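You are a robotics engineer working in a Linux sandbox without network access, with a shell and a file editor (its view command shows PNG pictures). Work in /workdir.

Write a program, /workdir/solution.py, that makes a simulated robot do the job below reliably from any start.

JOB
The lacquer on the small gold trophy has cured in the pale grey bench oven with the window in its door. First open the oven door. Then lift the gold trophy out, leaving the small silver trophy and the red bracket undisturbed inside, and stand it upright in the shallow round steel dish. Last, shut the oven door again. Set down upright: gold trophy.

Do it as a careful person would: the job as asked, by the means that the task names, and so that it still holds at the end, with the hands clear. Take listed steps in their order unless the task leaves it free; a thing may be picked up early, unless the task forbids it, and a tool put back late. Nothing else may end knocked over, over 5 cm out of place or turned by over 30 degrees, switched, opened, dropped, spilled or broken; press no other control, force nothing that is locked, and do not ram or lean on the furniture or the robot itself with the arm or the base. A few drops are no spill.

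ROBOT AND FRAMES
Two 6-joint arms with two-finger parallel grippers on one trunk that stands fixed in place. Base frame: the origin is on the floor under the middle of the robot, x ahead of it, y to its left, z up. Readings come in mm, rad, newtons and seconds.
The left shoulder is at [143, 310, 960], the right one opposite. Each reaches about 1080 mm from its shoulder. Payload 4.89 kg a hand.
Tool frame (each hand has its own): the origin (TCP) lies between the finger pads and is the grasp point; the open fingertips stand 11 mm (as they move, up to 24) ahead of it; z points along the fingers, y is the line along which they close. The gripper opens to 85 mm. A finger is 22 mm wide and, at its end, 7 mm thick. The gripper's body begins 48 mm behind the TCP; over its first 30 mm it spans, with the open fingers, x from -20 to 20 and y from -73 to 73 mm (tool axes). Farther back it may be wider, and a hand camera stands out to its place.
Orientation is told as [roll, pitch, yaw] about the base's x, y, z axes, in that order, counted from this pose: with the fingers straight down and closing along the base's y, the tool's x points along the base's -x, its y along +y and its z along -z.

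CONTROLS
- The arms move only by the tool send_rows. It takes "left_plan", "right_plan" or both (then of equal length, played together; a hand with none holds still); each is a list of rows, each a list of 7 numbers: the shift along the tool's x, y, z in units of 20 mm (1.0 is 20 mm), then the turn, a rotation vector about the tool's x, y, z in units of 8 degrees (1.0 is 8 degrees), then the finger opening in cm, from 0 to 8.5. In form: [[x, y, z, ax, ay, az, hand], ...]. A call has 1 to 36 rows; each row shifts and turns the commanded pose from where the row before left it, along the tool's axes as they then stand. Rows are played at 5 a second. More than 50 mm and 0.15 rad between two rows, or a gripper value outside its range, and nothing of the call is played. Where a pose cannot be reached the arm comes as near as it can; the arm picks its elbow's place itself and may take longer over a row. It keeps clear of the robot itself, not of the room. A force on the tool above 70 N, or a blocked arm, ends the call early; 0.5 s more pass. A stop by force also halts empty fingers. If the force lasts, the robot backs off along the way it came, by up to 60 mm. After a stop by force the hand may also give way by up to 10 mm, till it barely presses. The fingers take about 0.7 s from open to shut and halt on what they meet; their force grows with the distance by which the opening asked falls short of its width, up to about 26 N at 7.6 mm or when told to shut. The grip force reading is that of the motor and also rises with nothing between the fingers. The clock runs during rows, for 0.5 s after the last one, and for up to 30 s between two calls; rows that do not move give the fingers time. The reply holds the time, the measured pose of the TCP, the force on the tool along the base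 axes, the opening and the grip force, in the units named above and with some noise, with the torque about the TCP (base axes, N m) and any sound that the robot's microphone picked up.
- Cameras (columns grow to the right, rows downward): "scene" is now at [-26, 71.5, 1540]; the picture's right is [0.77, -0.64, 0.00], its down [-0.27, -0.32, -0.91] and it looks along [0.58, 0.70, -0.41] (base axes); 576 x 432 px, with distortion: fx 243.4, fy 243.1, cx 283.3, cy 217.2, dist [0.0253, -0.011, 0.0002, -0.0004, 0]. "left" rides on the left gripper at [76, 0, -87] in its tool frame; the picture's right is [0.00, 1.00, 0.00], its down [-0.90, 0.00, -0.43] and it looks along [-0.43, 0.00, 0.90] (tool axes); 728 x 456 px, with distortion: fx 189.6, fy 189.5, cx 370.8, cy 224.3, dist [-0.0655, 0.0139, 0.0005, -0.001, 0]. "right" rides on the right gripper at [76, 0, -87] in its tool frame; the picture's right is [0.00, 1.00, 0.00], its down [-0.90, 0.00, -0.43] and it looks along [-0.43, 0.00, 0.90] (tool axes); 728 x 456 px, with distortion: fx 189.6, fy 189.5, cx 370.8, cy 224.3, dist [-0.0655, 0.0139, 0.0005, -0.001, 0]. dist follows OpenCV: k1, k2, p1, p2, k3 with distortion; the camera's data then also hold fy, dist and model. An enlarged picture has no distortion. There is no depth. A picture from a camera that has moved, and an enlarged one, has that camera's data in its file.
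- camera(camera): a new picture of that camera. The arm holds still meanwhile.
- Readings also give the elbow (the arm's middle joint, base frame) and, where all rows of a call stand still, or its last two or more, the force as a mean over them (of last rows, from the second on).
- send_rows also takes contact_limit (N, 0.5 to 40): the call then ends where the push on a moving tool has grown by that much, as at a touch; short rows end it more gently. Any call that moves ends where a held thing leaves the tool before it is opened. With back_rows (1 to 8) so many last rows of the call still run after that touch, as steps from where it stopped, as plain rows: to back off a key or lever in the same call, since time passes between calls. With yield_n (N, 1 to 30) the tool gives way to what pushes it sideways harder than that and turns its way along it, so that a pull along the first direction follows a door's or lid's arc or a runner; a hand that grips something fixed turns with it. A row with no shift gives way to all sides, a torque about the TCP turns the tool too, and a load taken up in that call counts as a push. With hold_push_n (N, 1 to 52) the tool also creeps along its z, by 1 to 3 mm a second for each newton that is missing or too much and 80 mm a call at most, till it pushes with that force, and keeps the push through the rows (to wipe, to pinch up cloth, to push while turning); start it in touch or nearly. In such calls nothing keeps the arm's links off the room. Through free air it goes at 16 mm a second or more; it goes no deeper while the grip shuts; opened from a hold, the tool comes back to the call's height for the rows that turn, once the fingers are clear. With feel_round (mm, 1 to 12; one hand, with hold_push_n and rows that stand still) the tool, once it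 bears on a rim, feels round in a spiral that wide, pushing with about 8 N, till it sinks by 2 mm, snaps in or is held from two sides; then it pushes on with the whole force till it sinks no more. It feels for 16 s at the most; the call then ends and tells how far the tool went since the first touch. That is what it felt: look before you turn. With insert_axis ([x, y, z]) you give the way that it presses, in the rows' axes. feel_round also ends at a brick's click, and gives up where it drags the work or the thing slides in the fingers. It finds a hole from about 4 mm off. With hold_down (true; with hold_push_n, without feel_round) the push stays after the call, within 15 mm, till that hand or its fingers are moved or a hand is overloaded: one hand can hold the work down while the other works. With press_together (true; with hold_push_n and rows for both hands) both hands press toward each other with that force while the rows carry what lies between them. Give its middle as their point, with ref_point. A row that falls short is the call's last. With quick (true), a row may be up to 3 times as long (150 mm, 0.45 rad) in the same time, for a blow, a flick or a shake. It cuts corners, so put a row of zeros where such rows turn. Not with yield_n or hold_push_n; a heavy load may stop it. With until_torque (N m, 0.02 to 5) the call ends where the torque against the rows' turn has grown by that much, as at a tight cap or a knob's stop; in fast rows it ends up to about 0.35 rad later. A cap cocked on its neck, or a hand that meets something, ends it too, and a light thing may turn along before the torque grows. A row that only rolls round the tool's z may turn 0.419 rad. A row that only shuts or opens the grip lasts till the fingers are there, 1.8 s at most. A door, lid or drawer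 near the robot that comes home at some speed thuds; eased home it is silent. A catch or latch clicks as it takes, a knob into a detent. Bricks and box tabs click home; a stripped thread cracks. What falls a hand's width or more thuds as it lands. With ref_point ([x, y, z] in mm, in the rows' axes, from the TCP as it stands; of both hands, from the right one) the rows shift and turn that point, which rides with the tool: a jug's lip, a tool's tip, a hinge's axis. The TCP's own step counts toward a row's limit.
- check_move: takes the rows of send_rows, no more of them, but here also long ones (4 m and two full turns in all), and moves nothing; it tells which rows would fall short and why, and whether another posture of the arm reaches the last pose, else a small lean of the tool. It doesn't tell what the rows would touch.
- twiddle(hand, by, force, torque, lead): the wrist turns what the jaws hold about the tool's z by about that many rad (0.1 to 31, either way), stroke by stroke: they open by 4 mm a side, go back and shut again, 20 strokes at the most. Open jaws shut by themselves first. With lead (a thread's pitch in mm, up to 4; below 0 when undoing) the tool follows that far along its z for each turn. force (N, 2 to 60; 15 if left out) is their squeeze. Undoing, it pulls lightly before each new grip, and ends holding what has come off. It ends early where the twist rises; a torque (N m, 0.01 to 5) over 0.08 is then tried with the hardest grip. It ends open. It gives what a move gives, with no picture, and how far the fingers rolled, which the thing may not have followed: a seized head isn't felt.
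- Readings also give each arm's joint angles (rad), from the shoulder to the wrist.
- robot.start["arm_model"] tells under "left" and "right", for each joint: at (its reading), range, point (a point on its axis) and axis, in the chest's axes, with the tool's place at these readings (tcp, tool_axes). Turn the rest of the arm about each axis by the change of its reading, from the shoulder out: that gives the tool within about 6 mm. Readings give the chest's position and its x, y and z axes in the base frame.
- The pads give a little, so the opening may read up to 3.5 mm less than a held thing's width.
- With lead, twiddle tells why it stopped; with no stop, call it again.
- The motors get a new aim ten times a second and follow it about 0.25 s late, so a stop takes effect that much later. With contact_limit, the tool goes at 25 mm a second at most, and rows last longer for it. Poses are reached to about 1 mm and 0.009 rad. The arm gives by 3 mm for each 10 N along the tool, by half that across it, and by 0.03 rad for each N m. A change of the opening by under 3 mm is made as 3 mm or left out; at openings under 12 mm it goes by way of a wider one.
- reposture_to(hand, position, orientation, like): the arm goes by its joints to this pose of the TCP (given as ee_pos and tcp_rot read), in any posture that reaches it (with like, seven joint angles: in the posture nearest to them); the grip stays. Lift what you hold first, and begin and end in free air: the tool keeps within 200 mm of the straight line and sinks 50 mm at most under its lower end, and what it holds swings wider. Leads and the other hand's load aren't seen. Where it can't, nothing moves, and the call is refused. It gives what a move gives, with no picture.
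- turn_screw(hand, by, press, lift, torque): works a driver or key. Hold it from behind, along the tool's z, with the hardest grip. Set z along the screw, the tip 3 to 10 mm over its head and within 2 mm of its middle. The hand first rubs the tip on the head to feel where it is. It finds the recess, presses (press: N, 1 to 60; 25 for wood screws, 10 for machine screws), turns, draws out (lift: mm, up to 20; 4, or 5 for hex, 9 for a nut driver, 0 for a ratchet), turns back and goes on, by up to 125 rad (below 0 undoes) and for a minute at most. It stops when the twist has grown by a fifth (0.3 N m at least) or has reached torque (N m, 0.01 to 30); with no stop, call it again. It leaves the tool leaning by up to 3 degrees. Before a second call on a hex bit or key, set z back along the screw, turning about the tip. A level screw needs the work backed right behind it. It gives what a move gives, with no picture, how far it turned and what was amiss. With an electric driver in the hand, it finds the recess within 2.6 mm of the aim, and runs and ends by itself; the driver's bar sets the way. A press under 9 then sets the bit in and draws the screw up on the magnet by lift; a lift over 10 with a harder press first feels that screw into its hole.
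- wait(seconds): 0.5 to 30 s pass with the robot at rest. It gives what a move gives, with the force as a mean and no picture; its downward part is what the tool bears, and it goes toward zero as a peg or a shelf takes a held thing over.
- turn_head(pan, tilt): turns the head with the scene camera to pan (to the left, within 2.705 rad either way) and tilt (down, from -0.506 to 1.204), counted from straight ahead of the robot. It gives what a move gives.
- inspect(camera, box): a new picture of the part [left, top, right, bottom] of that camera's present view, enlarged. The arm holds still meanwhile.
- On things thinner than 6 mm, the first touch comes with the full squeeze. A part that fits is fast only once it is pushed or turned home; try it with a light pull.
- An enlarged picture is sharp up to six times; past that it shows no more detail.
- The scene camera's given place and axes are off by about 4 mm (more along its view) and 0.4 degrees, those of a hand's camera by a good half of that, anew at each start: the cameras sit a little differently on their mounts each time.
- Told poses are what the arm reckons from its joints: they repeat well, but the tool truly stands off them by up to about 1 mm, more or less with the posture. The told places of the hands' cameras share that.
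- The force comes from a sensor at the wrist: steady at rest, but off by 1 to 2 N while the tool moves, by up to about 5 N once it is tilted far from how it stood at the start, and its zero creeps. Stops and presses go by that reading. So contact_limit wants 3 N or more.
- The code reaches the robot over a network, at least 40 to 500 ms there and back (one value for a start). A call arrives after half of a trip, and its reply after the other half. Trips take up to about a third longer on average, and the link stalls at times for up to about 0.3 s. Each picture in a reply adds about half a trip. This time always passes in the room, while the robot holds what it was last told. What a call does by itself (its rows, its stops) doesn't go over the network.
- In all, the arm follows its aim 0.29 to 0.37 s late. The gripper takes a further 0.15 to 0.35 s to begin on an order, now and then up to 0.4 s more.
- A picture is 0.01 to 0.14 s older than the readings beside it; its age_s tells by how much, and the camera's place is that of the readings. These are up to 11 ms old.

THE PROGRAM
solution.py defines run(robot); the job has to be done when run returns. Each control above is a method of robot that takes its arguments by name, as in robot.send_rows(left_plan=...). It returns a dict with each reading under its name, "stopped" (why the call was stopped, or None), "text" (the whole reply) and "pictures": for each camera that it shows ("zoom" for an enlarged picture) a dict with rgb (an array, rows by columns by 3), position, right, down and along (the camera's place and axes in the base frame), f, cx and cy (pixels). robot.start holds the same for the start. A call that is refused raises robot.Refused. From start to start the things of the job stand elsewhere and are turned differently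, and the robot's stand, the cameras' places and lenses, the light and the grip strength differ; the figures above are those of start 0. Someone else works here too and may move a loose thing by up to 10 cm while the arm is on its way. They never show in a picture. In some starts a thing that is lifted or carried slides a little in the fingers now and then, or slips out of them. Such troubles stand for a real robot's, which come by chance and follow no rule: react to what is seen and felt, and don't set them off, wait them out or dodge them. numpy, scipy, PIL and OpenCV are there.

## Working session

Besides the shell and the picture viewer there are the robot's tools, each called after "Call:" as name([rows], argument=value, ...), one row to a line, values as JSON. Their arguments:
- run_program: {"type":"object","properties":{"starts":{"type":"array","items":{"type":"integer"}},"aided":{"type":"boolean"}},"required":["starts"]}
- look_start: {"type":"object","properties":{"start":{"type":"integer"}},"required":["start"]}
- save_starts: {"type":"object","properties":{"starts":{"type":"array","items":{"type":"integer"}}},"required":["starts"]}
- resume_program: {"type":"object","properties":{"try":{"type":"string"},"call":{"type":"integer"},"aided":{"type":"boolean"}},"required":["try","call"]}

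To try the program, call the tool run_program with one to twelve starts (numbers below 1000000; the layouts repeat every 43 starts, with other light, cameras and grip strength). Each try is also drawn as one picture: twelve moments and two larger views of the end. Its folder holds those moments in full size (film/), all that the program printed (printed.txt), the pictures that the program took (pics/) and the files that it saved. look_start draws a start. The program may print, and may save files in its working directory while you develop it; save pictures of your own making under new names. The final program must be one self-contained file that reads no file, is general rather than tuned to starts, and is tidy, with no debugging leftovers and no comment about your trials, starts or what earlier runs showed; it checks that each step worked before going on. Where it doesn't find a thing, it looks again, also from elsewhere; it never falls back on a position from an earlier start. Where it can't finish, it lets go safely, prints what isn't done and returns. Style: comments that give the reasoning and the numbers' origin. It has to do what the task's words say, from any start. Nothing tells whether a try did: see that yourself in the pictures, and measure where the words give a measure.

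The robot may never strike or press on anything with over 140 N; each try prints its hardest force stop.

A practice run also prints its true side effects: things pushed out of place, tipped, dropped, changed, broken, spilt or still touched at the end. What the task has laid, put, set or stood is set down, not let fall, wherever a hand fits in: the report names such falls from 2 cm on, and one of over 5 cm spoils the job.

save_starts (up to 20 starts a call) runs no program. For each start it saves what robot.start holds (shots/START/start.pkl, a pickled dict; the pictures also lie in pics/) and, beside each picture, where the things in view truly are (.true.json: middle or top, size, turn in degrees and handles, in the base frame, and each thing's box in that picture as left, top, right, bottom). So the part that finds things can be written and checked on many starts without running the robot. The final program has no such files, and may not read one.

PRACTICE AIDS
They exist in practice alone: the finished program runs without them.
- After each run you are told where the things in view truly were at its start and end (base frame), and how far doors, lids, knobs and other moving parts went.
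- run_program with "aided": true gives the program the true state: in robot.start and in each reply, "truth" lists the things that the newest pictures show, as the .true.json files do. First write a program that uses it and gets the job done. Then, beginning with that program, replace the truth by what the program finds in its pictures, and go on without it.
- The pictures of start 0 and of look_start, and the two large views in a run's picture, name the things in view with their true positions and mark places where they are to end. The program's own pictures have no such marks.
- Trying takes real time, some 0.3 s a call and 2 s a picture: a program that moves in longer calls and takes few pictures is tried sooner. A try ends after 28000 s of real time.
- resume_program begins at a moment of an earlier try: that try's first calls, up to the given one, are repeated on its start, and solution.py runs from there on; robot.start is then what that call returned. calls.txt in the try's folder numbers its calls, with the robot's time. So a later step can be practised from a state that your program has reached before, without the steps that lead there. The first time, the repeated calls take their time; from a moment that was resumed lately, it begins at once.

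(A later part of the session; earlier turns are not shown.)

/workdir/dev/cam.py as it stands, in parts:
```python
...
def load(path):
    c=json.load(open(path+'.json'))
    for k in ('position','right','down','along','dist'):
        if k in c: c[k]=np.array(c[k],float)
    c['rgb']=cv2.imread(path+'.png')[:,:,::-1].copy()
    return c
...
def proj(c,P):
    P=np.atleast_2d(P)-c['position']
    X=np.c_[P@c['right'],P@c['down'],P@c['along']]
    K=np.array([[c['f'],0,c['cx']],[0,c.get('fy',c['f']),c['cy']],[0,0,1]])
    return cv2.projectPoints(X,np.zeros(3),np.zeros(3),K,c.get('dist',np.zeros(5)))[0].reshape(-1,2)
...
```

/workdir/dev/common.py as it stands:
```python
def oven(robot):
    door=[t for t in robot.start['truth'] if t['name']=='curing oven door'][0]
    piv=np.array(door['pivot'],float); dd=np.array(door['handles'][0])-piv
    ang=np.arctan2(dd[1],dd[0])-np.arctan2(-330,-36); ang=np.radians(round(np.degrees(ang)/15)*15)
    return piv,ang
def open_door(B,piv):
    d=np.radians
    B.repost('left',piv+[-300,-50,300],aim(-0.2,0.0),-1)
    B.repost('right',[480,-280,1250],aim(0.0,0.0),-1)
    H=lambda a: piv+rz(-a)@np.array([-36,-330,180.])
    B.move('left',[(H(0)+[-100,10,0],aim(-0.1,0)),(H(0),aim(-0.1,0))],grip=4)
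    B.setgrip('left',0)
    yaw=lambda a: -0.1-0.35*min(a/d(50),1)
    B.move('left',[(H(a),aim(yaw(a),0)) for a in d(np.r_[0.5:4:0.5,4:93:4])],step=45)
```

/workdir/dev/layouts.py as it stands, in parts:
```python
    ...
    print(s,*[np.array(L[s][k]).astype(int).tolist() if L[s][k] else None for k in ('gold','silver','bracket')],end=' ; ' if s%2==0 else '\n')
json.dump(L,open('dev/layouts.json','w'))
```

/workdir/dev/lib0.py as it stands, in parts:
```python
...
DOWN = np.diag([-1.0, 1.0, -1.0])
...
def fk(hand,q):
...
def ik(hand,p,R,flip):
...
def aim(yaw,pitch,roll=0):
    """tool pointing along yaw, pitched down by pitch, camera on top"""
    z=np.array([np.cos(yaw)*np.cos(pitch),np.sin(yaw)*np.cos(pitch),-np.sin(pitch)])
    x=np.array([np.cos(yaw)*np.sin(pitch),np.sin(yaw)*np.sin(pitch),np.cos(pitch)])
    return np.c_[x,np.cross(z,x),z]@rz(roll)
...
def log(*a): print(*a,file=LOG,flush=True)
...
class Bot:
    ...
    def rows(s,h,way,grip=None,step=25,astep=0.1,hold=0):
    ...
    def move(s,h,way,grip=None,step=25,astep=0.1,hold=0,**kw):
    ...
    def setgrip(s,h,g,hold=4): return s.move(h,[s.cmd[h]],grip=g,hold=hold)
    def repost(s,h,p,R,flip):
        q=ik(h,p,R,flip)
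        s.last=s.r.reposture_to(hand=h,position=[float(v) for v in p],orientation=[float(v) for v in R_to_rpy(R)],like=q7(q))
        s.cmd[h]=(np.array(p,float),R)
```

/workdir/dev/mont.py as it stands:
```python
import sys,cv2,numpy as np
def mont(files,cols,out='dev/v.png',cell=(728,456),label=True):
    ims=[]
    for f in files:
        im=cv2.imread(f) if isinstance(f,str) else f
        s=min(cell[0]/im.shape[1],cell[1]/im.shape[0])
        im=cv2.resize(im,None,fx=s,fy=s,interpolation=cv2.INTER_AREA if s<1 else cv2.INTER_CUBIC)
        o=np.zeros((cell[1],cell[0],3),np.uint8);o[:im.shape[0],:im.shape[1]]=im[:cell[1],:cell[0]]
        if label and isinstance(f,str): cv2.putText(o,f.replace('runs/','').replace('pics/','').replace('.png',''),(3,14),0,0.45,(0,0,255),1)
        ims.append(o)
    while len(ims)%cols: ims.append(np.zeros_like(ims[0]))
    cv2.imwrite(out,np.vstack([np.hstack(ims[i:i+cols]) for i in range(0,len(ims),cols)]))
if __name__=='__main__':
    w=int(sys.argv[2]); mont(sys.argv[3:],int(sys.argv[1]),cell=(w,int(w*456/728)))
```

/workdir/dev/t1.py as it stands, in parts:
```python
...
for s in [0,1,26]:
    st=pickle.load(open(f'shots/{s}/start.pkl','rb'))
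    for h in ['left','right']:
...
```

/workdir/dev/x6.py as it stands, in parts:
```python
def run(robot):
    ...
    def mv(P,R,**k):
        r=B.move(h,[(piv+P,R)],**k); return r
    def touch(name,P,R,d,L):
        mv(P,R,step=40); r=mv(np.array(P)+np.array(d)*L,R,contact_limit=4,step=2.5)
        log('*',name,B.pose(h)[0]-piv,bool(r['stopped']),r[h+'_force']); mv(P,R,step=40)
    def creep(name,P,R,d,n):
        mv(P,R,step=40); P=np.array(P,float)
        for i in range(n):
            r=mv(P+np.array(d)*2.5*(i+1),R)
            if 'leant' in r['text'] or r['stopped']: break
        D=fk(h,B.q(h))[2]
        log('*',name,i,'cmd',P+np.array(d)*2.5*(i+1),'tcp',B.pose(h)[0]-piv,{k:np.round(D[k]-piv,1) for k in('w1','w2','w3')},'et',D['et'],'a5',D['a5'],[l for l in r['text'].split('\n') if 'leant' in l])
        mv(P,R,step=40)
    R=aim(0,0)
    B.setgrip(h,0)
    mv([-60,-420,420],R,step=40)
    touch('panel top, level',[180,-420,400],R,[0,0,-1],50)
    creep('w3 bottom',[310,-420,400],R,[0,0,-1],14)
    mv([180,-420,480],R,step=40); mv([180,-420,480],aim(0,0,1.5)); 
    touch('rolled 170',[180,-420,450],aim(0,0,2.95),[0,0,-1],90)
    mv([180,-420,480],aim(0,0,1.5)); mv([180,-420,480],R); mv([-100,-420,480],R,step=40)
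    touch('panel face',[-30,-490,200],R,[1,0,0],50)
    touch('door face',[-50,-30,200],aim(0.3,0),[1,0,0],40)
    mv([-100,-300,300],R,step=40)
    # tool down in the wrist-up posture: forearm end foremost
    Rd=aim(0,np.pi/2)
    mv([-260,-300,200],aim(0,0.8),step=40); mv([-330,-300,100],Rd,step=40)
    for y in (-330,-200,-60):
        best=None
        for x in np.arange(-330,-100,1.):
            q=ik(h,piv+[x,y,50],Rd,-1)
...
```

```bash
cd /workdir; python3 - <<'E'
s=open('dev/x6.py').read()
s=s.replace("""    touch('panel top, level',[180,-420,400],R,[0,0,-1],50)
    creep('w3 bottom',[310,-420,400],R,[0,0,-1],14)
    mv([180,-420,480],R,step=40); mv([180,-420,480],aim(0,0,1.5)); 
    touch('rolled 170',[180,-420,450],aim(0,0,2.95),[0,0,-1],90)
    mv([180,-420,480],aim(0,0,1.5)); mv([180,-420,480],R); mv([-100,-420,480],R,step=40)
""","""    mv([145,-440,435],R,step=40); mv([145,-440,435],aim(0,0,1.5)); 
    touch('rolled 170',[150,-440,435],aim(0,0,2.95),[0,0,-1],90)
    mv([145,-440,435],aim(0,0,1.5)); mv([145,-440,435],R); mv([-100,-420,420],R,step=40); mv([-100,-420,200],R,step=40)
    mv([-60,-700,200],aim(-0.5,0),step=40);mv([31,-731,150],aim(-0.785,-0.08),step=40)
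    creep('w3 bottom',[31,-731,95],aim(-0.785,-0.08),[0,0,-1],20)
    mv([31,-731,150],aim(-0.785,-0.08),step=40);mv([-60,-700,200],aim(-0.5,0),step=40);mv([-100,-490,200],R,step=40)
""").replace("touch('door face',[-50,-30,200],aim(0.3,0),[1,0,0],40)","mv([-100,-490,200],R,step=40);mv([-100,-200,300],R,step=40);touch('door face',[-50,-200,300],R,[1,0,0],40)")
open('dev/x6.py','w').write(s)
E
cat dev/lib0.py dev/common.py dev/x6.py > solution.py
```

```text
(no output)
```

Call:
run_program(starts=[7], aided=true)

```text
start 7: the program crashed; ended at 89 s after 51 calls; force stops 0; side effects: none; picture: runs/013_start7/film.png
truly, at the start (base frame, mm): curing oven door middle [765.0, -20.0, 1074.0], turned to 0.0 degrees (shut 0.0, open 110.0); trophy middle [819.0, -50.0, 1048.0], turned 169.0 degrees; steel parts dish middle [711.0, -259.0, 913.0], turned -123.0 degrees; trophy middle [956.0, 63.0, 1048.0], turned 169.0 degrees; powdered bracket middle [865.0, 63.0, 1018.0], turned -174.0 degrees
truly, at the end (base frame, mm): curing oven door middle [765.0, -20.0, 1074.0], turned to -0.0 degrees (shut 0.0, open 110.0); trophy middle [819.0, -50.0, 1048.0], turned 169.0 degrees; steel parts dish middle [711.0, -259.0, 913.0], turned -123.0 degrees; trophy middle [956.0, 63.0, 1048.0], turned 169.0 degrees; powdered bracket middle [865.0, 63.0, 1018.0], turned -174.0 degrees
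truly, parts that move: curing oven door turns from 0 (shut) to 110 (open) degrees: 0 at the start, 0 to 0 on the way, -0 at the end; curing oven heat dial turns from 0 (shut) to 90 (open) degrees: 0 at the start, 0 to 0 on the way, 0 at the end; curing oven start button slides from 0 (shut) to 5 (open) mm: -0 at the start, -0 to -0 on the way, -0 at the end; curing oven stop button slides from 0 (shut) to 5 (open) mm: -0 at the start, -0 to -0 on the way, -0 at the end; spoke nuts drawer slides from 0 (shut) to 115 (open) mm: 0 at the start, 0 to 0 on the way, 0 at the end; dome nuts drawer slides from 0 (shut) to 115 (open) mm: 0 at the start, 0 to 0 on the way, 0 at the end; rim bolts drawer slides from 0 (shut) to 115 (open) mm: 0 at the start, 0 to 0 on the way, 0 at the end; pinch bolts drawer slides from 0 (shut) to 115 (open) mm: 0 at the start, 0 to 0 on the way, 0 at the end
Traceback (most recent call last):
  File "solution.py", line 152, in run
    mv([-260,-300,200],aim(0,0.8),step=40); mv([-330,-300,100],Rd,step=40)
                                            ~~^^^^^^^^^^^^^^^^^^^^^^^^^^^^
  File "solution.py", line 126, in mv
    r=B.move(h,[(piv+P,R)],**k); return r
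  File "solution.py", line 94, in move
    if 'out of reach' in s.last['text']: log(s.last['text']); raise RuntimeError('reach')
                                                              ^^^^^^^^^^^^^^^^^^^^^^^^^^^
RuntimeError: reach
```

```bash
cd /workdir; d=$(ls -d runs/*_start7 | tail -1); grep -E '^\*' $d/log.txt | sed 's/array//g' | cut -c1-330
```

```text
* rolled 170 [ 149.4 -440.1  426.4] True [3.1, 1.2, 4.6]
* w3 bottom 19 cmd [  31. -731.   45.] tcp [  36.1 -732.7   56.2] {'w1': ([-164.6, -686. ,  148.8]), 'w2': ([-138. , -561.8,  148.8]), 'w3': ([-134.8, -562.5,   48.8])} et [0.209 0.978 0.   ] a5 [ 0.032 -0.007 -0.999] []
* panel face [   3.  -489.8  199. ] True [2.4, 1.2, 4.4]
* door face [ -23.9 -199.8  300.3] True [2.1, 0.9, 4.7]
```

```bash
cd /workdir; d=runs/013_start7; grep -n "reach" $d/log.txt | cut -c1-300;  grep -B24 'w3 bottom' $d/log.txt | cut -c1-120 | tail -12
```

```text
70:right hand out of reach, approached as far as the arm can: row 7 (row 7: joint 4 at its end (1 is at the shoulder); short by 11.0 mm and 0.087 rad)
right at [ 786.9 -570.5  969.2] err [ 2.9  0.5 -0.8] ang 0.004 F [2.7, 0.1, 3.3] w 0.0 30.7 stop  t 52.8
right at [ 787.2 -570.6  966.8] err [ 3.2  0.4 -0.7] ang 0.004 F [2.8, 0.2, 3.3] w 0.0 30.6 stop  t 53.8
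right at [ 787.1 -570.6  964.5] err [ 3.1  0.4 -0.5] ang 0.004 F [2.8, -0.3, 3.1] w 0.0 30.8 stop  t 54.8
right at [ 786.9 -570.7  962.3] err [ 2.9  0.3 -0.2] ang 0.002 F [3.3, -0.1, 4.4] w 0.0 31.1 stop  t 55.8
right at [ 787.5 -571.   961.1] err [3.5 0.  1.1] ang 0.011 F [3.5, -0.4, 8.9] w 0.0 30.8 stop  t 56.8
right at [ 787.8 -571.1  959.9] err [ 3.8 -0.1  2.4] ang 0.018 F [3.8, -2.6, 12.4] w 0.0 30.8 stop  t 57.8
right at [ 788.3 -571.5  959.2] err [ 4.3 -0.5  4.2] ang 0.027 F [6.5, -2.6, 15.2] w 0.0 30.8 stop  t 58.8
right at [ 788.6 -571.8  958.2] err [ 4.6 -0.8  5.7] ang 0.036 F [7.5, -2.9, 18.8] w 0.0 31.4 stop  t 59.8
right at [ 789.1 -572.1  957.3] err [ 5.1 -1.1  7.3] ang 0.043 F [7.0, -5.2, 23.1] w 0.0 31.3 stop  t 60.8
right at [ 789.1 -572.7  956.3] err [ 5.1 -1.7  8.8] ang 0.05 F [10.3, -5.2, 26.2] w 0.0 30.6 stop  t 61.8
right at [ 789.1 -572.7  956.2] err [ 5.1 -1.7 11.2] ang 0.051 F [10.0, -4.8, 30.2] w 0.0 30.8 stop  t 62.8
* w3 bottom 19 cmd [  31. -731.   45.] tcp [  36.1 -732.7   56.2] {'w1': array([-164.6, -686. ,  148.8]), 'w2': array([-
```

```bash
cd /workdir; python3 - <<'E'
s=open('dev/x6.py').read()
a=s.index("    mv([-60,-420,420],R,step=40)")
s=s[:a]+'''    Rd=aim(0,1.15)
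    mv([-200,-300,200],aim(0,0.6),step=40); mv([-220,-300,70],Rd,step=40)
    for y in (-300,-150,-20):
        for x in np.arange(-220,0,1.):
            q=ik(h,piv+[x,y,70],Rd,-1)
            if q is None: break
            D=fk(h,q)[2]
            if D['w1'][0]-piv[0]>-90 or D['w2'][0]-piv[0]>-80: break
        mv([-220,y,70],Rd,step=40)
        creep('fore',[x,y,70],Rd,[1,0,0],20); mv([-220,y,70],Rd,step=40)
    # wrist 2 housing against the door, arm plane turned away
    mv([-220,-300,200],aim(0,0.6),step=40); mv([-250,-500,400],aim(0,0.),step=40)
    B.move('left',[(piv+[-220,0,200],aim(-0.5,0.6)),(piv+[-220,-60,60],aim(0,1.15))],step=40)
    h='left'
    for y in (-30,-160):
        Rd=aim(0.,1.15)
        for x in np.arange(-220,0,1.):
            q=ik(h,piv+[x,y,70],Rd,-1)
            D=fk(h,q)[2]
            if D['w1'][0]-piv[0]>-90 or D['w2'][0]-piv[0]>-80: break
        mv([-220,y,70],Rd,step=40)
        creep('fore',[x,y,70],Rd,[1,0,0],20); mv([-220,y,70],Rd,step=40)
'''
s=s.replace("if 'leant' in r['text'] or r['stopped']: break","if 'leant' in r['text'] or r['stopped'] or np.linalg.norm(np.array(r[h+'_force'])-f0)>6: break").replace("mv(P,R,step=40); P=np.array(P,float)","f0=np.array(mv(P,R,step=40)[h+'_force']); P=np.array(P,float)")
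open('dev/x6.py','w').write(s)
E
cat dev/lib0.py dev/common.py dev/x6.py > solution.py
```

```text
(no output)
```

Call:
run_program(starts=[7], aided=true)

```text
start 7: the program crashed; ended at 47 s after 33 calls; force stops 0; side effects: none; picture: runs/014_start7/film.png
truly, at the start (base frame, mm): curing oven door middle [765.0, -20.0, 1074.0], turned to 0.0 degrees (shut 0.0, open 110.0); trophy middle [819.0, -50.0, 1048.0], turned 169.0 degrees; steel parts dish middle [711.0, -259.0, 913.0], turned -123.0 degrees; trophy middle [956.0, 63.0, 1048.0], turned 169.0 degrees; powdered bracket middle [865.0, 63.0, 1018.0], turned -174.0 degrees
truly, at the end (base frame, mm): curing oven door middle [765.0, -20.0, 1074.0], turned to -0.0 degrees (shut 0.0, open 110.0); trophy middle [819.0, -50.0, 1048.0], turned 169.0 degrees; steel parts dish middle [711.0, -259.0, 913.0], turned -123.0 degrees; powdered bracket middle [865.0, 63.0, 1018.0], turned -174.0 degrees; curing oven start button middle [771.0, -250.0, 960.0], slid to -0.0 (shut 0.0, open 5.0); tape roll middle [916.0, 240.0, 913.0], turned 72.0 degrees; tarnished bolt middle [660.0, 399.0, 910.0], turned -90.0 degrees; tarnished bolt middle [710.0, 399.0, 910.0], turned -90.0 degrees; tarnished bolt middle [760.0, 399.0, 910.0], turned -90.0 degrees
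truly, parts that move: curing oven door turns from 0 (shut) to 110 (open) degrees: 0 at the start, 0 to 0 on the way, -0 at the end; curing oven heat dial turns from 0 (shut) to 90 (open) degrees: 0 at the start, 0 to 0 on the way, 0 at the end; curing oven start button slides from 0 (shut) to 5 (open) mm: -0 at the start, -0 to -0 on the way, -0 at the end; curing oven stop button slides from 0 (shut) to 5 (open) mm: -0 at the start, -0 to -0 on the way, -0 at the end
Traceback (most recent call last):
  File "solution.py", line 149, in run
    creep('fore',[x,y,70],Rd,[1,0,0],20); mv([-220,y,70],Rd,step=40)
    ~~~~~^^^^^^^^^^^^^^^^^^^^^^^^^^^^^^^
  File "solution.py", line 133, in creep
    r=mv(P+np.array(d)*2.5*(i+1),R)
  File "solution.py", line 126, in mv
    r=B.move(h,[(piv+P,R)],**k); return r
  File "solution.py", line 94, in move
    if 'out of reach' in s.last['text']: log(s.last['text']); raise RuntimeError('reach')
                                                              ^^^^^^^^^^^^^^^^^^^^^^^^^^^
RuntimeError: reach
```

```bash
cd /workdir; d=$(ls -d runs/*_start7 | tail -1); grep -E '^\*|reach' $d/log.txt | sed 's/array//g' | cut -c1-330
```

```text
* fore 14 cmd [ -77.5 -300.    70. ] tcp [ -78.7 -300.4   70.5] {'w1': ([ -54.9, -396.8,  330.5]), 'w2': ([ -88.7, -274.4,  330.5]), 'w3': ([-177.2, -298.8,  290.9])} et [-0.266  0.964  0.   ] a5 [-0.885 -0.244 -0.395] ['the right forearm leant on something, up to 21 N']
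right hand out of reach, approached as far as the arm can: row 1 (row 1: joint 4 at its end (1 is at the shoulder); short by 4.0 mm and 0.017 rad)
```

```bash
cd /workdir; python3 - <<'E'
import cv2,sys
sys.path.insert(0,'dev')
from mont import *
r='runs/006_start26/pics/'
mont([cv2.imread(r+'014_zoom.png')[110:310,80:340],cv2.imread(r+'007_zoom.png')[60:260,100:320]],2,cell=(640,490))
E
```

```text
(no output)
```

View /workdir/dev/v.png

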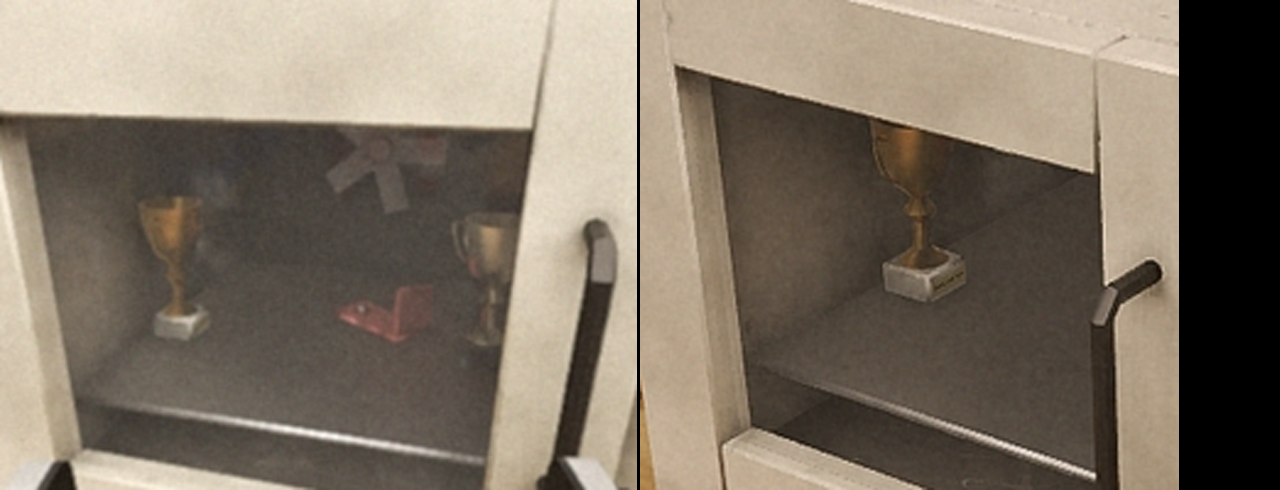

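Call:
look_start(start=26)

```text
clock: 0.0
left_ee_pos: [432.1, 195.1, 1245.7]
left_tcp_rot: [0.0, 0.002, 0.0]
left_force: [0.0, 0.0, 0.0]
left_ft_torque: [0.0, 0.0, 0.0]
left_gripper_width: 85.2
left_gripper_force: 0.2
left_joint angles: [0.23, -0.148, 0.0, 1.442, 1.292, 1.571, 0.23]
left_elbow: [-3.0, 428.1, 1379.9]
right_ee_pos: [355.9, -153.5, 1289.0]
right_tcp_rot: [0.0, 0.0, 0.002]
right_force: [0.0, 0.0, 0.0]
right_ft_torque: [0.0, 0.0, 0.0]
right_gripper_width: 85.2
right_gripper_force: 0.0
right_joint angles: [0.389, -0.202, 0.0, 1.368, 1.166, 1.571, 0.387]
right_elbow: [-21.9, -445.9, 1375.9]
chest position: [0.0, -0.1, 959.8]
chest axes: [[1.0, 0.0, 0.0], [0.0, 1.0, 0.0], [0.0, 0.0, 1.0]]
head pan, tilt: [-0.187, 0.494]
pictures: runs/015_start26/pics/000_scene.png, runs/015_start26/pics/000_right.png, runs/015_start26/pics/000_left.png
```

```bash
cd /workdir; cat > dev/m3.py <<'E'
import sys,pickle; sys.path.insert(0,'dev')
from cam import *
from mont import *
L=json.load(open('dev/layouts.json')); out=[]
for s in range(33):
    l=L[str(s)]; a=np.radians(l['ang']); R=np.array([[np.cos(a),-np.sin(a),0],[np.sin(a),np.cos(a),0],[0,0,1]])
    W=lambda p: np.array(l['piv'])+np.array(p,float)@R.T
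    c=pickle.load(open(f'shots/{s}/start.pkl','rb'))['pictures']['scene']
    g=W([*l['gold'][:2],103]); v=W([*l['silver'][:2],103])
    u0=proj(c,W([0,-180,170]))[0].astype(int)
    x0,y0=u0[0]-48,u0[1]-44
    im=cv2.resize(c['rgb'][y0:y0+80,x0:x0+96,::-1],None,fx=3,fy=3,interpolation=cv2.INTER_CUBIC)
    im=np.clip(im*1.6,0,255).astype(np.uint8)
    for P,col in((g,(0,255,255)),(v,(255,0,0))):
        u=((proj(c,P)[0]-[x0,y0]+0.5)*3).astype(int); cv2.line(im,(u[0],u[1]+16),(u[0],u[1]+34),col,2)
    d=[np.hypot(g[0]-60,g[1]-y) for y in(420,-420)]
    cv2.putText(im,'%d: %.0f %.0f'%(s,*d),(3,16),0,0.55,(0,0,255),2); out.append(im)
mont(out,7,cell=(288,240))
E
python3 dev/m3.py
```

```text
(no output)
```

View /workdir/dev/v.png

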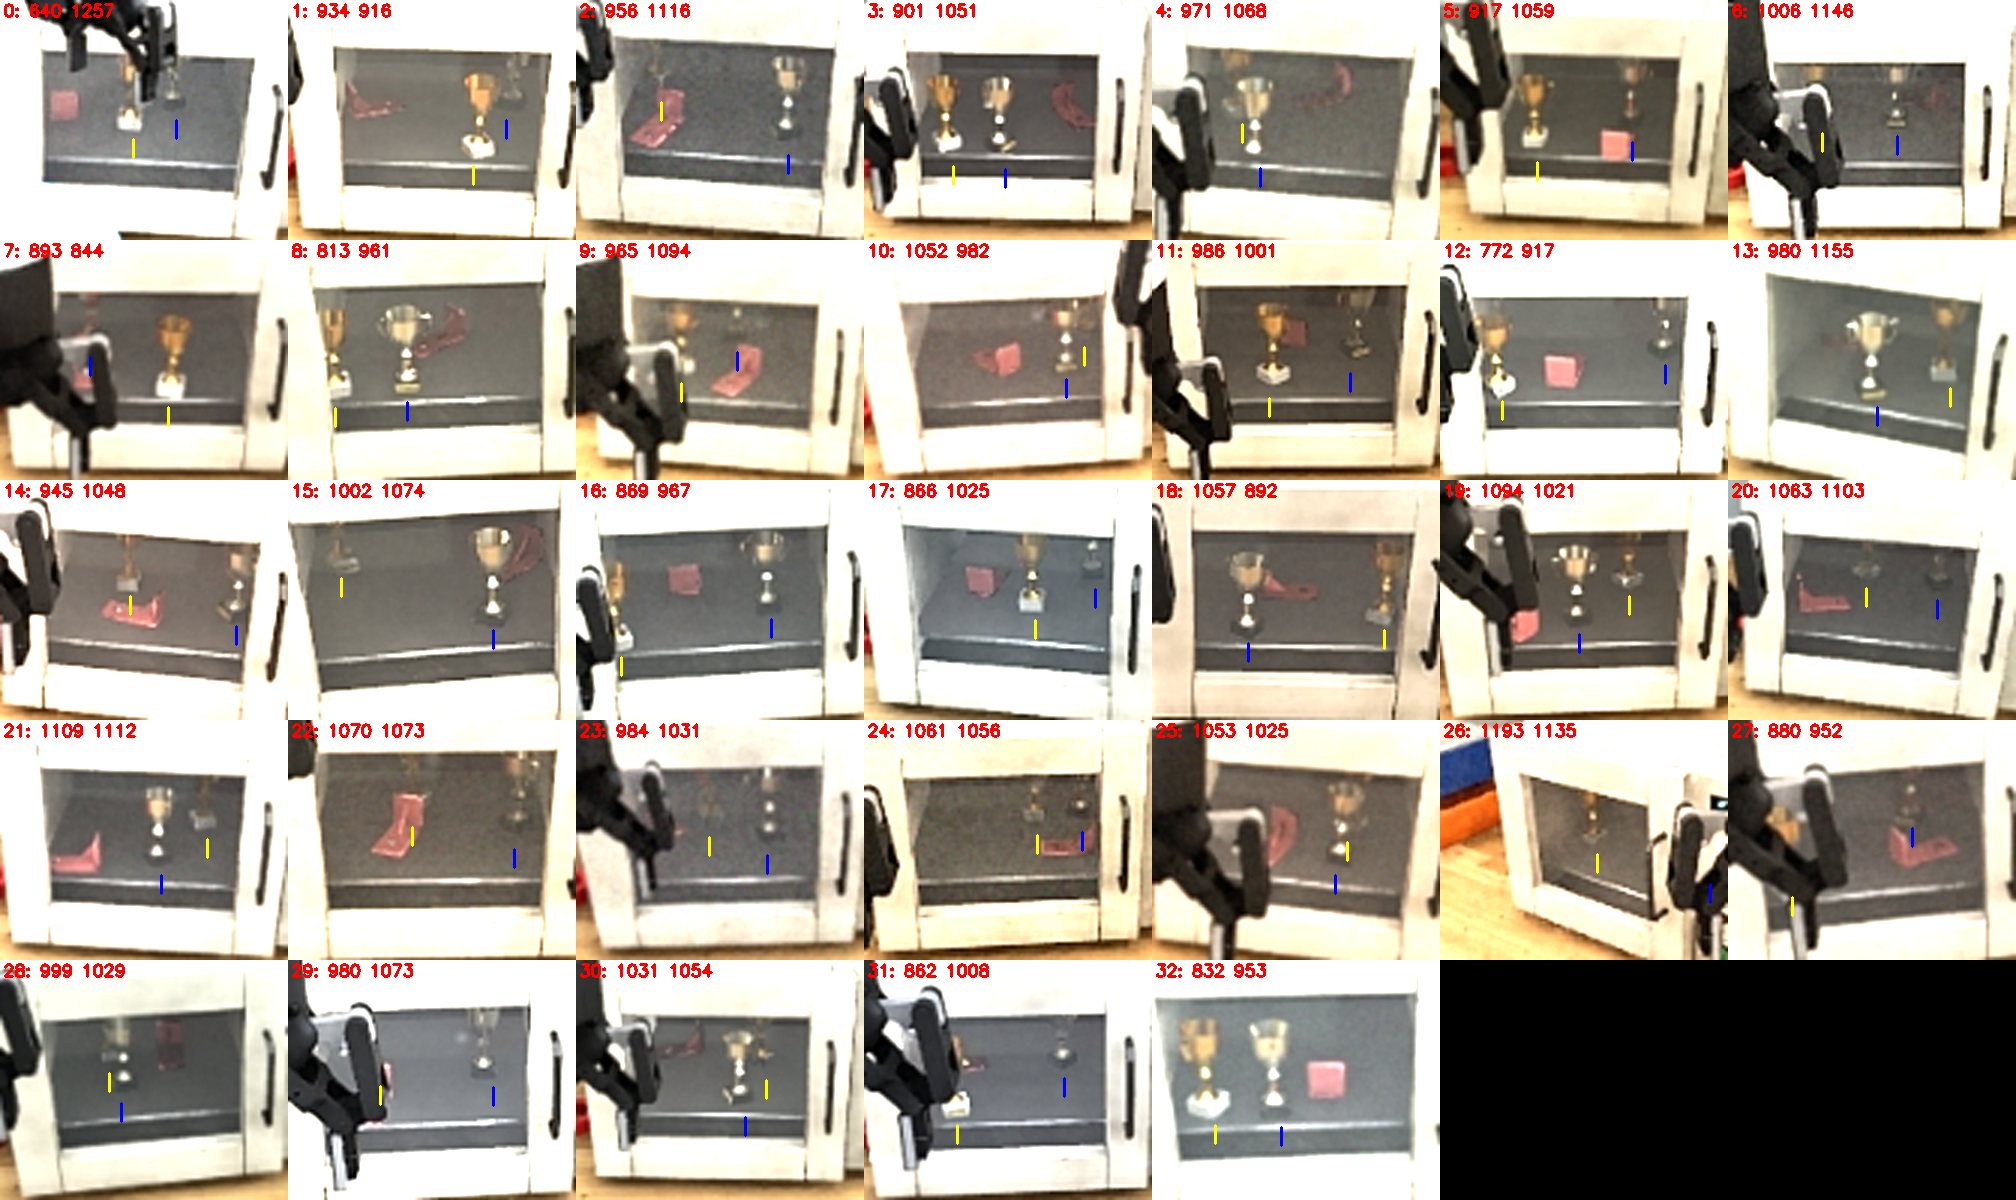

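```bash
cd /workdir; cat > dev/x7.py <<'E'
def run(robot):
    B=Bot(robot)
    B.move('right',[([380,-300,1400],DOWN)],step=45)
    B.repost('left',[600,100,1300],aim(0,0.),-1)
    D=fk('left',B.q('left'))[2]; log({k:v for k,v in D.items()})
    B.repost('right',[420,-200,1400],aim(0.8,0.),-1)
    B.setgrip('right',0)
    def rowsfor(way):
        p,R=B.cmd['right']; rows=[]
        for p1,R1 in way:
            rows.append([float(v) for v in [*(R.T@(p1-p)/20),*(np.degrees(Rot.from_matrix(R.T@R1).as_rotvec())/8),0]]); p,R=p1,R1
        return rows
    for tgt,yaw in [(D['w2'],1.2),(D['w3'],1.2),(D['w3']+[100,0,0],1.2)]:
        R=aim(yaw,0)
        r=robot.check_move(right_plan=rowsfor([(tgt-200*R[:,2],R),(tgt,R)]))
        log(r['text']); log([k for k in r])
E
cat dev/lib0.py dev/common.py dev/x7.py > solution.py
```

```text
(no output)
```

Call:
run_program(starts=[3], aided=true)

```text
start 3: the program crashed; ended at 7 s after 3 calls; force stops 0; side effects: none; picture: runs/016_start3/film.png
truly, at the start (base frame, mm): curing oven door middle [865.0, 79.0, 1074.0], turned to 0.0 degrees (shut 0.0, open 110.0); trophy middle [927.0, 174.0, 1048.0], turned 30.0 degrees; steel parts dish middle [757.0, -392.0, 913.0], turned -16.0 degrees; trophy middle [922.0, 95.0, 1048.0], turned -37.0 degrees; powdered bracket middle [1022.0, -15.0, 1018.0], turned -152.0 degrees; curing oven heat dial middle [868.0, -175.0, 1100.0], turned to 0.0 degrees (shut 0.0, open 90.0)
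truly, at the end (base frame, mm): curing oven door middle [865.0, 79.0, 1074.0], turned to 0.0 degrees (shut 0.0, open 110.0); trophy middle [927.0, 174.0, 1048.0], turned 30.0 degrees; steel parts dish middle [757.0, -392.0, 913.0], turned -16.0 degrees; trophy middle [922.0, 95.0, 1048.0], turned -37.0 degrees; powdered bracket middle [1022.0, -15.0, 1018.0], turned -152.0 degrees; curing oven heat dial middle [868.0, -175.0, 1100.0], turned to 0.0 degrees (shut 0.0, open 90.0)
truly, parts that move: curing oven door turns from 0 (shut) to 110 (open) degrees: 0 at the start, 0 to 0 on the way, 0 at the end; curing oven heat dial turns from 0 (shut) to 90 (open) degrees: 0 at the start, 0 to 0 on the way, 0 at the end
Traceback (most recent call last):
  File "solution.py", line 125, in run
    B.repost('right',[420,-200,1400],aim(0.8,0.),-1)
    ~~~~~~~~^^^^^^^^^^^^^^^^^^^^^^^^^^^^^^^^^^^^^^^^
  File "solution.py", line 104, in repost
    s.last=s.r.reposture_to(hand=h,position=[float(v) for v in p],orientation=[float(v) for v in R_to_rpy(R)],like=q7(q))
           ~~~~~~~~~~~~~~~~^^^^^^^^^^^^^^^^^^^^^^^^^^^^^^^^^^^^^^^^^^^^^^^^^^^^^^^^^^^^^^^^^^^^^^^^^^^^^^^^^^^^^^^^^^^^^^
Refused: it found no way there; nothing moved
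```

```bash
cd /workdir; d=$(ls -d runs/*_start3 | tail -1); cat $d/log.txt | sed 's/array//g' | cut -c1-500
```

```text
right at [ 379.2 -299.7 1399.4] err [-0.8  0.3 -0.6] ang 0.005 F [0.2, 0.1, -0.2] w 85.2 0.0 stop  t 1.9
{'b': ([ 60., 420., 960.]), 'el': ([  78.436,  401.638, 1384.261]), 'w1': ([ 420.076,  210.09 , 1400.248]), 'w2': ([ 357.966,   99.314, 1400.248]), 'w3': ([ 358.036,   99.275, 1300.248]), 'et': ([0.489, 0.872, 0.   ]), 'a5': ([ 0.001, -0.   , -1.   ])}
```

```bash
cd /workdir; ls; ls dev runs; cat dev/lib0.py; cat dev/common.py
```

```text
dev
pics
runs
shots
solution.py
start0
dev:
cam.py
common.py
kin.py
layouts.json
layouts.py
lib0.py
m1.py
m2.py
m3.py
mont.py
sheet.py
sheet0.png
sheet1.png
sheet2.png
t1.py
tab.py
v.png
x1.py
x2.py
x3.py
x4.py
x5.py
x6.py
x7.py

runs:
002_start1
004_start1
005_start1
006_start0
006_start10
006_start26
007_start1
008_start1
009_start7
010_start7
011_start7
012_start7
013_start7
014_start7
015_start26
016_start3
import numpy as np, pickle, warnings
from scipy.spatial.transform import Rotation as Rot
np.set_printoptions(precision=3,suppress=True,linewidth=160)
DOWN = np.diag([-1.0, 1.0, -1.0])
Z=np.array([0,0,1.])
def rot(axis, a):
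    return Rot.from_rotvec(np.asarray(axis, float) * a).as_matrix()
def rz(a): return rot([0,0,1],a)
def ry(a): return rot([0,1,0],a)
def rx(a): return rot([1,0,0],a)
def rpy_to_R(r): return Rot.from_euler('xyz', r).as_matrix() @ DOWN
def R_to_rpy(R):
    with warnings.catch_warnings():
        warnings.simplefilter('ignore')
        return Rot.from_matrix(R @ DOWN).as_euler('xyz')
SIDE={'left':1,'right':-1}
LIM=np.array([[-2.96706, 2.96706], [-1.65806, 1.95477], [0.03491, 2.86234], [-1.15192, 4.76475], [-2.96706, 2.96706], [-3.05433, 3.05433]])
def fk(hand,q):
    s=SIDE[hand]; phi=-s*q[0]
    er=np.array([np.cos(phi),np.sin(phi),0]); et=np.array([-np.sin(phi),np.cos(phi),0])
    b=np.array([60,420*s,960.])
    el=b-s*7*et+425*(np.sin(q[1])*er+np.cos(q[1])*Z)
    w1=el+392*(np.sin(q[1]+q[2])*er+np.cos(q[1]+q[2])*Z)
    w2=w1-s*127*et
    th=q[1]+q[2]-q[3]; a5=np.cos(th)*er-np.sin(th)*Z
    w3=w2+100*a5
    zt=-s*et*np.cos(q[4])-np.cross(a5,et)*np.sin(q[4])
    xt=rot(-s*zt,q[5])@(-a5)
    return w3+242*zt, np.c_[xt,np.cross(zt,xt),zt], dict(b=b,el=el,w1=w1,w2=w2,w3=w3,et=et,a5=a5)
def ik(hand,p,R,flip):
    s=SIDE[hand]; b=np.array([60,420*s,960.]); zt=R[:,2]
    w3=np.array(p)-242*zt-b
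    r=np.hypot(w3[0],w3[1])
    if r<134: return None
    phi=np.arctan2(w3[1],w3[0])+s*np.arcsin(134/r)
    er=np.array([np.cos(phi),np.sin(phi),0]); et=np.array([-np.sin(phi),np.cos(phi),0])
    q5=flip*np.arccos(np.clip(-s*zt@et,-1,1))
    a5=np.cross(zt,et)/np.sin(q5)
    th=np.arctan2(-a5[2],a5@er)
    w=w3-100*a5; x,z=w@er,w[2]
    c=(x*x+z*z-425**2-392**2)/(2*425*392)
    if abs(c)>1: return None
    q3=np.arccos(c); q1=np.arctan2(x,z)-np.arctan2(392*np.sin(q3),425+392*c)
    q4=(q1+q3-th+1.3)%(2*np.pi)-1.3
    q6=np.arctan2(np.cross(-a5,R[:,0])@(-s*zt),-a5@R[:,0])
    return np.array([-s*phi,q1,q3,q4,q5,q6])
def aim(yaw,pitch,roll=0):
    """tool pointing along yaw, pitched down by pitch, camera on top"""
    z=np.array([np.cos(yaw)*np.cos(pitch),np.sin(yaw)*np.cos(pitch),-np.sin(pitch)])
    x=np.array([np.cos(yaw)*np.sin(pitch),np.sin(yaw)*np.sin(pitch),np.cos(pitch)])
    return np.c_[x,np.cross(z,x),z]@rz(roll)
def q7(q): return [float(v) for v in (q[0],q[1],0,q[2],q[3],q[4],q[5])]
def q6(q): return np.array(q)[[0,1,3,4,5,6]]

import cv2, json
LOG=open('log.txt','w') if __name__!='lib0' else None
def log(*a): print(*a,file=LOG,flush=True)
def proj(c,P):
    P=np.atleast_2d(P)-c['position']
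    X=np.c_[P@c['right'],P@c['down'],P@c['along']]
    K=np.array([[c['f'],0,c['cx']],[0,c.get('fy',c['f']),c['cy']],[0,0,1]])
    return cv2.projectPoints(X,np.zeros(3),np.zeros(3),K,np.array(c.get('dist',np.zeros(5)),float))[0].reshape(-1,2)
def zoom(robot,cam,pic,P):
    uv=proj(pic,P); h,w=pic['rgb'].shape[:2]
    b=np.clip([*uv.min(0),*uv.max(0)],0,[w,h,w,h])
    try: return robot.inspect(camera=cam,box=[int(v) for v in b])
    except robot.Refused as e: log('refused',e)
def cube(c,r): return np.array(c)+np.array([[x,y,z] for x in(-1,1) for y in(-1,1) for z in(-1,1)])*r
class Bot:
    def __init__(s,robot):
        s.r=robot; s.last=robot.start; s.grip={h:min(8.5,robot.start[h+'_gripper_width']/10) for h in SIDE}
        s.cmd={h:s.pose(h) for h in SIDE}
    def pose(s,h): return np.array(s.last[h+'_ee_pos']), rpy_to_R(s.last[h+'_tcp_rot'])
    def q(s,h): return q6(s.last[h+'_joint angles'])
    def rows(s,h,way,grip=None,step=25,astep=0.1,hold=0):
        if grip is not None: s.grip[h]=grip
        p,R=s.cmd[h]; rows=[]
        for p1,R1 in way:
            p1=np.array(p1,float)
            rv=Rot.from_matrix(R.T@R1).as_rotvec()
            n=max(1,int(np.ceil(max(np.linalg.norm(p1-p)/step,np.linalg.norm(rv)/astep))))
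            d=(p1-p)/n
            for i in range(n):
                rows.append([*(R.T@d/20),*(np.degrees(rv/n)/8),s.grip[h]])
                R=R@Rot.from_rotvec(rv/n).as_matrix()
            p=p1
        rows+= [[0]*6+[s.grip[h]]]*hold
        s.cmd[h]=(p,R)
        return [[float(v) for v in r] for r in rows]
    def move(s,h,way,grip=None,step=25,astep=0.1,hold=0,**kw):
        rows=s.rows(h,way,grip,step,astep,hold)
        for i in range(0,len(rows),36):
            s.last=s.r.send_rows(**{h+'_plan':rows[i:i+36]},**kw)
            if 'out of reach' in s.last['text']: log(s.last['text']); raise RuntimeError('reach')
            if s.last['stopped']: s.cmd[h]=s.pose(h); break
        p,R=s.pose(h)
        log(h,'at',p,'err',np.round(p-way[-1][0],1),'ang',round(Rot.from_matrix(R.T@way[-1][1]).magnitude(),3),'F',s.last[h+'_force'],'w',s.last[h+'_gripper_width'],s.last[h+'_gripper_force'],'stop',(s.last['stopped'] or '')[28:70],'t',s.last['clock'])
        ex=[l for l in s.last['text'].split('\n') if not l.startswith(('left_','right_','chest','head','clock','stopped')) and 'joints allow' not in l]
        if ex: log('   ',ex)
        return s.last
    def setgrip(s,h,g,hold=4): return s.move(h,[s.cmd[h]],grip=g,hold=hold)
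    def repost(s,h,p,R,flip):
        q=ik(h,p,R,flip)
        s.last=s.r.reposture_to(hand=h,position=[float(v) for v in p],orientation=[float(v) for v in R_to_rpy(R)],like=q7(q))
        s.cmd[h]=(np.array(p,float),R)
def oven(robot):
    door=[t for t in robot.start['truth'] if t['name']=='curing oven door'][0]
    piv=np.array(door['pivot'],float); dd=np.array(door['handles'][0])-piv
    ang=np.arctan2(dd[1],dd[0])-np.arctan2(-330,-36); ang=np.radians(round(np.degrees(ang)/15)*15)
    return piv,ang
def open_door(B,piv):
    d=np.radians
    B.repost('left',piv+[-300,-50,300],aim(-0.2,0.0),-1)
    B.repost('right',[480,-280,1250],aim(0.0,0.0),-1)
    H=lambda a: piv+rz(-a)@np.array([-36,-330,180.])
    B.move('left',[(H(0)+[-100,10,0],aim(-0.1,0)),(H(0),aim(-0.1,0))],grip=4)
    B.setgrip('left',0)
    yaw=lambda a: -0.1-0.35*min(a/d(50),1)
    B.move('left',[(H(a),aim(yaw(a),0)) for a in d(np.r_[0.5:4:0.5,4:93:4])],step=45)
```

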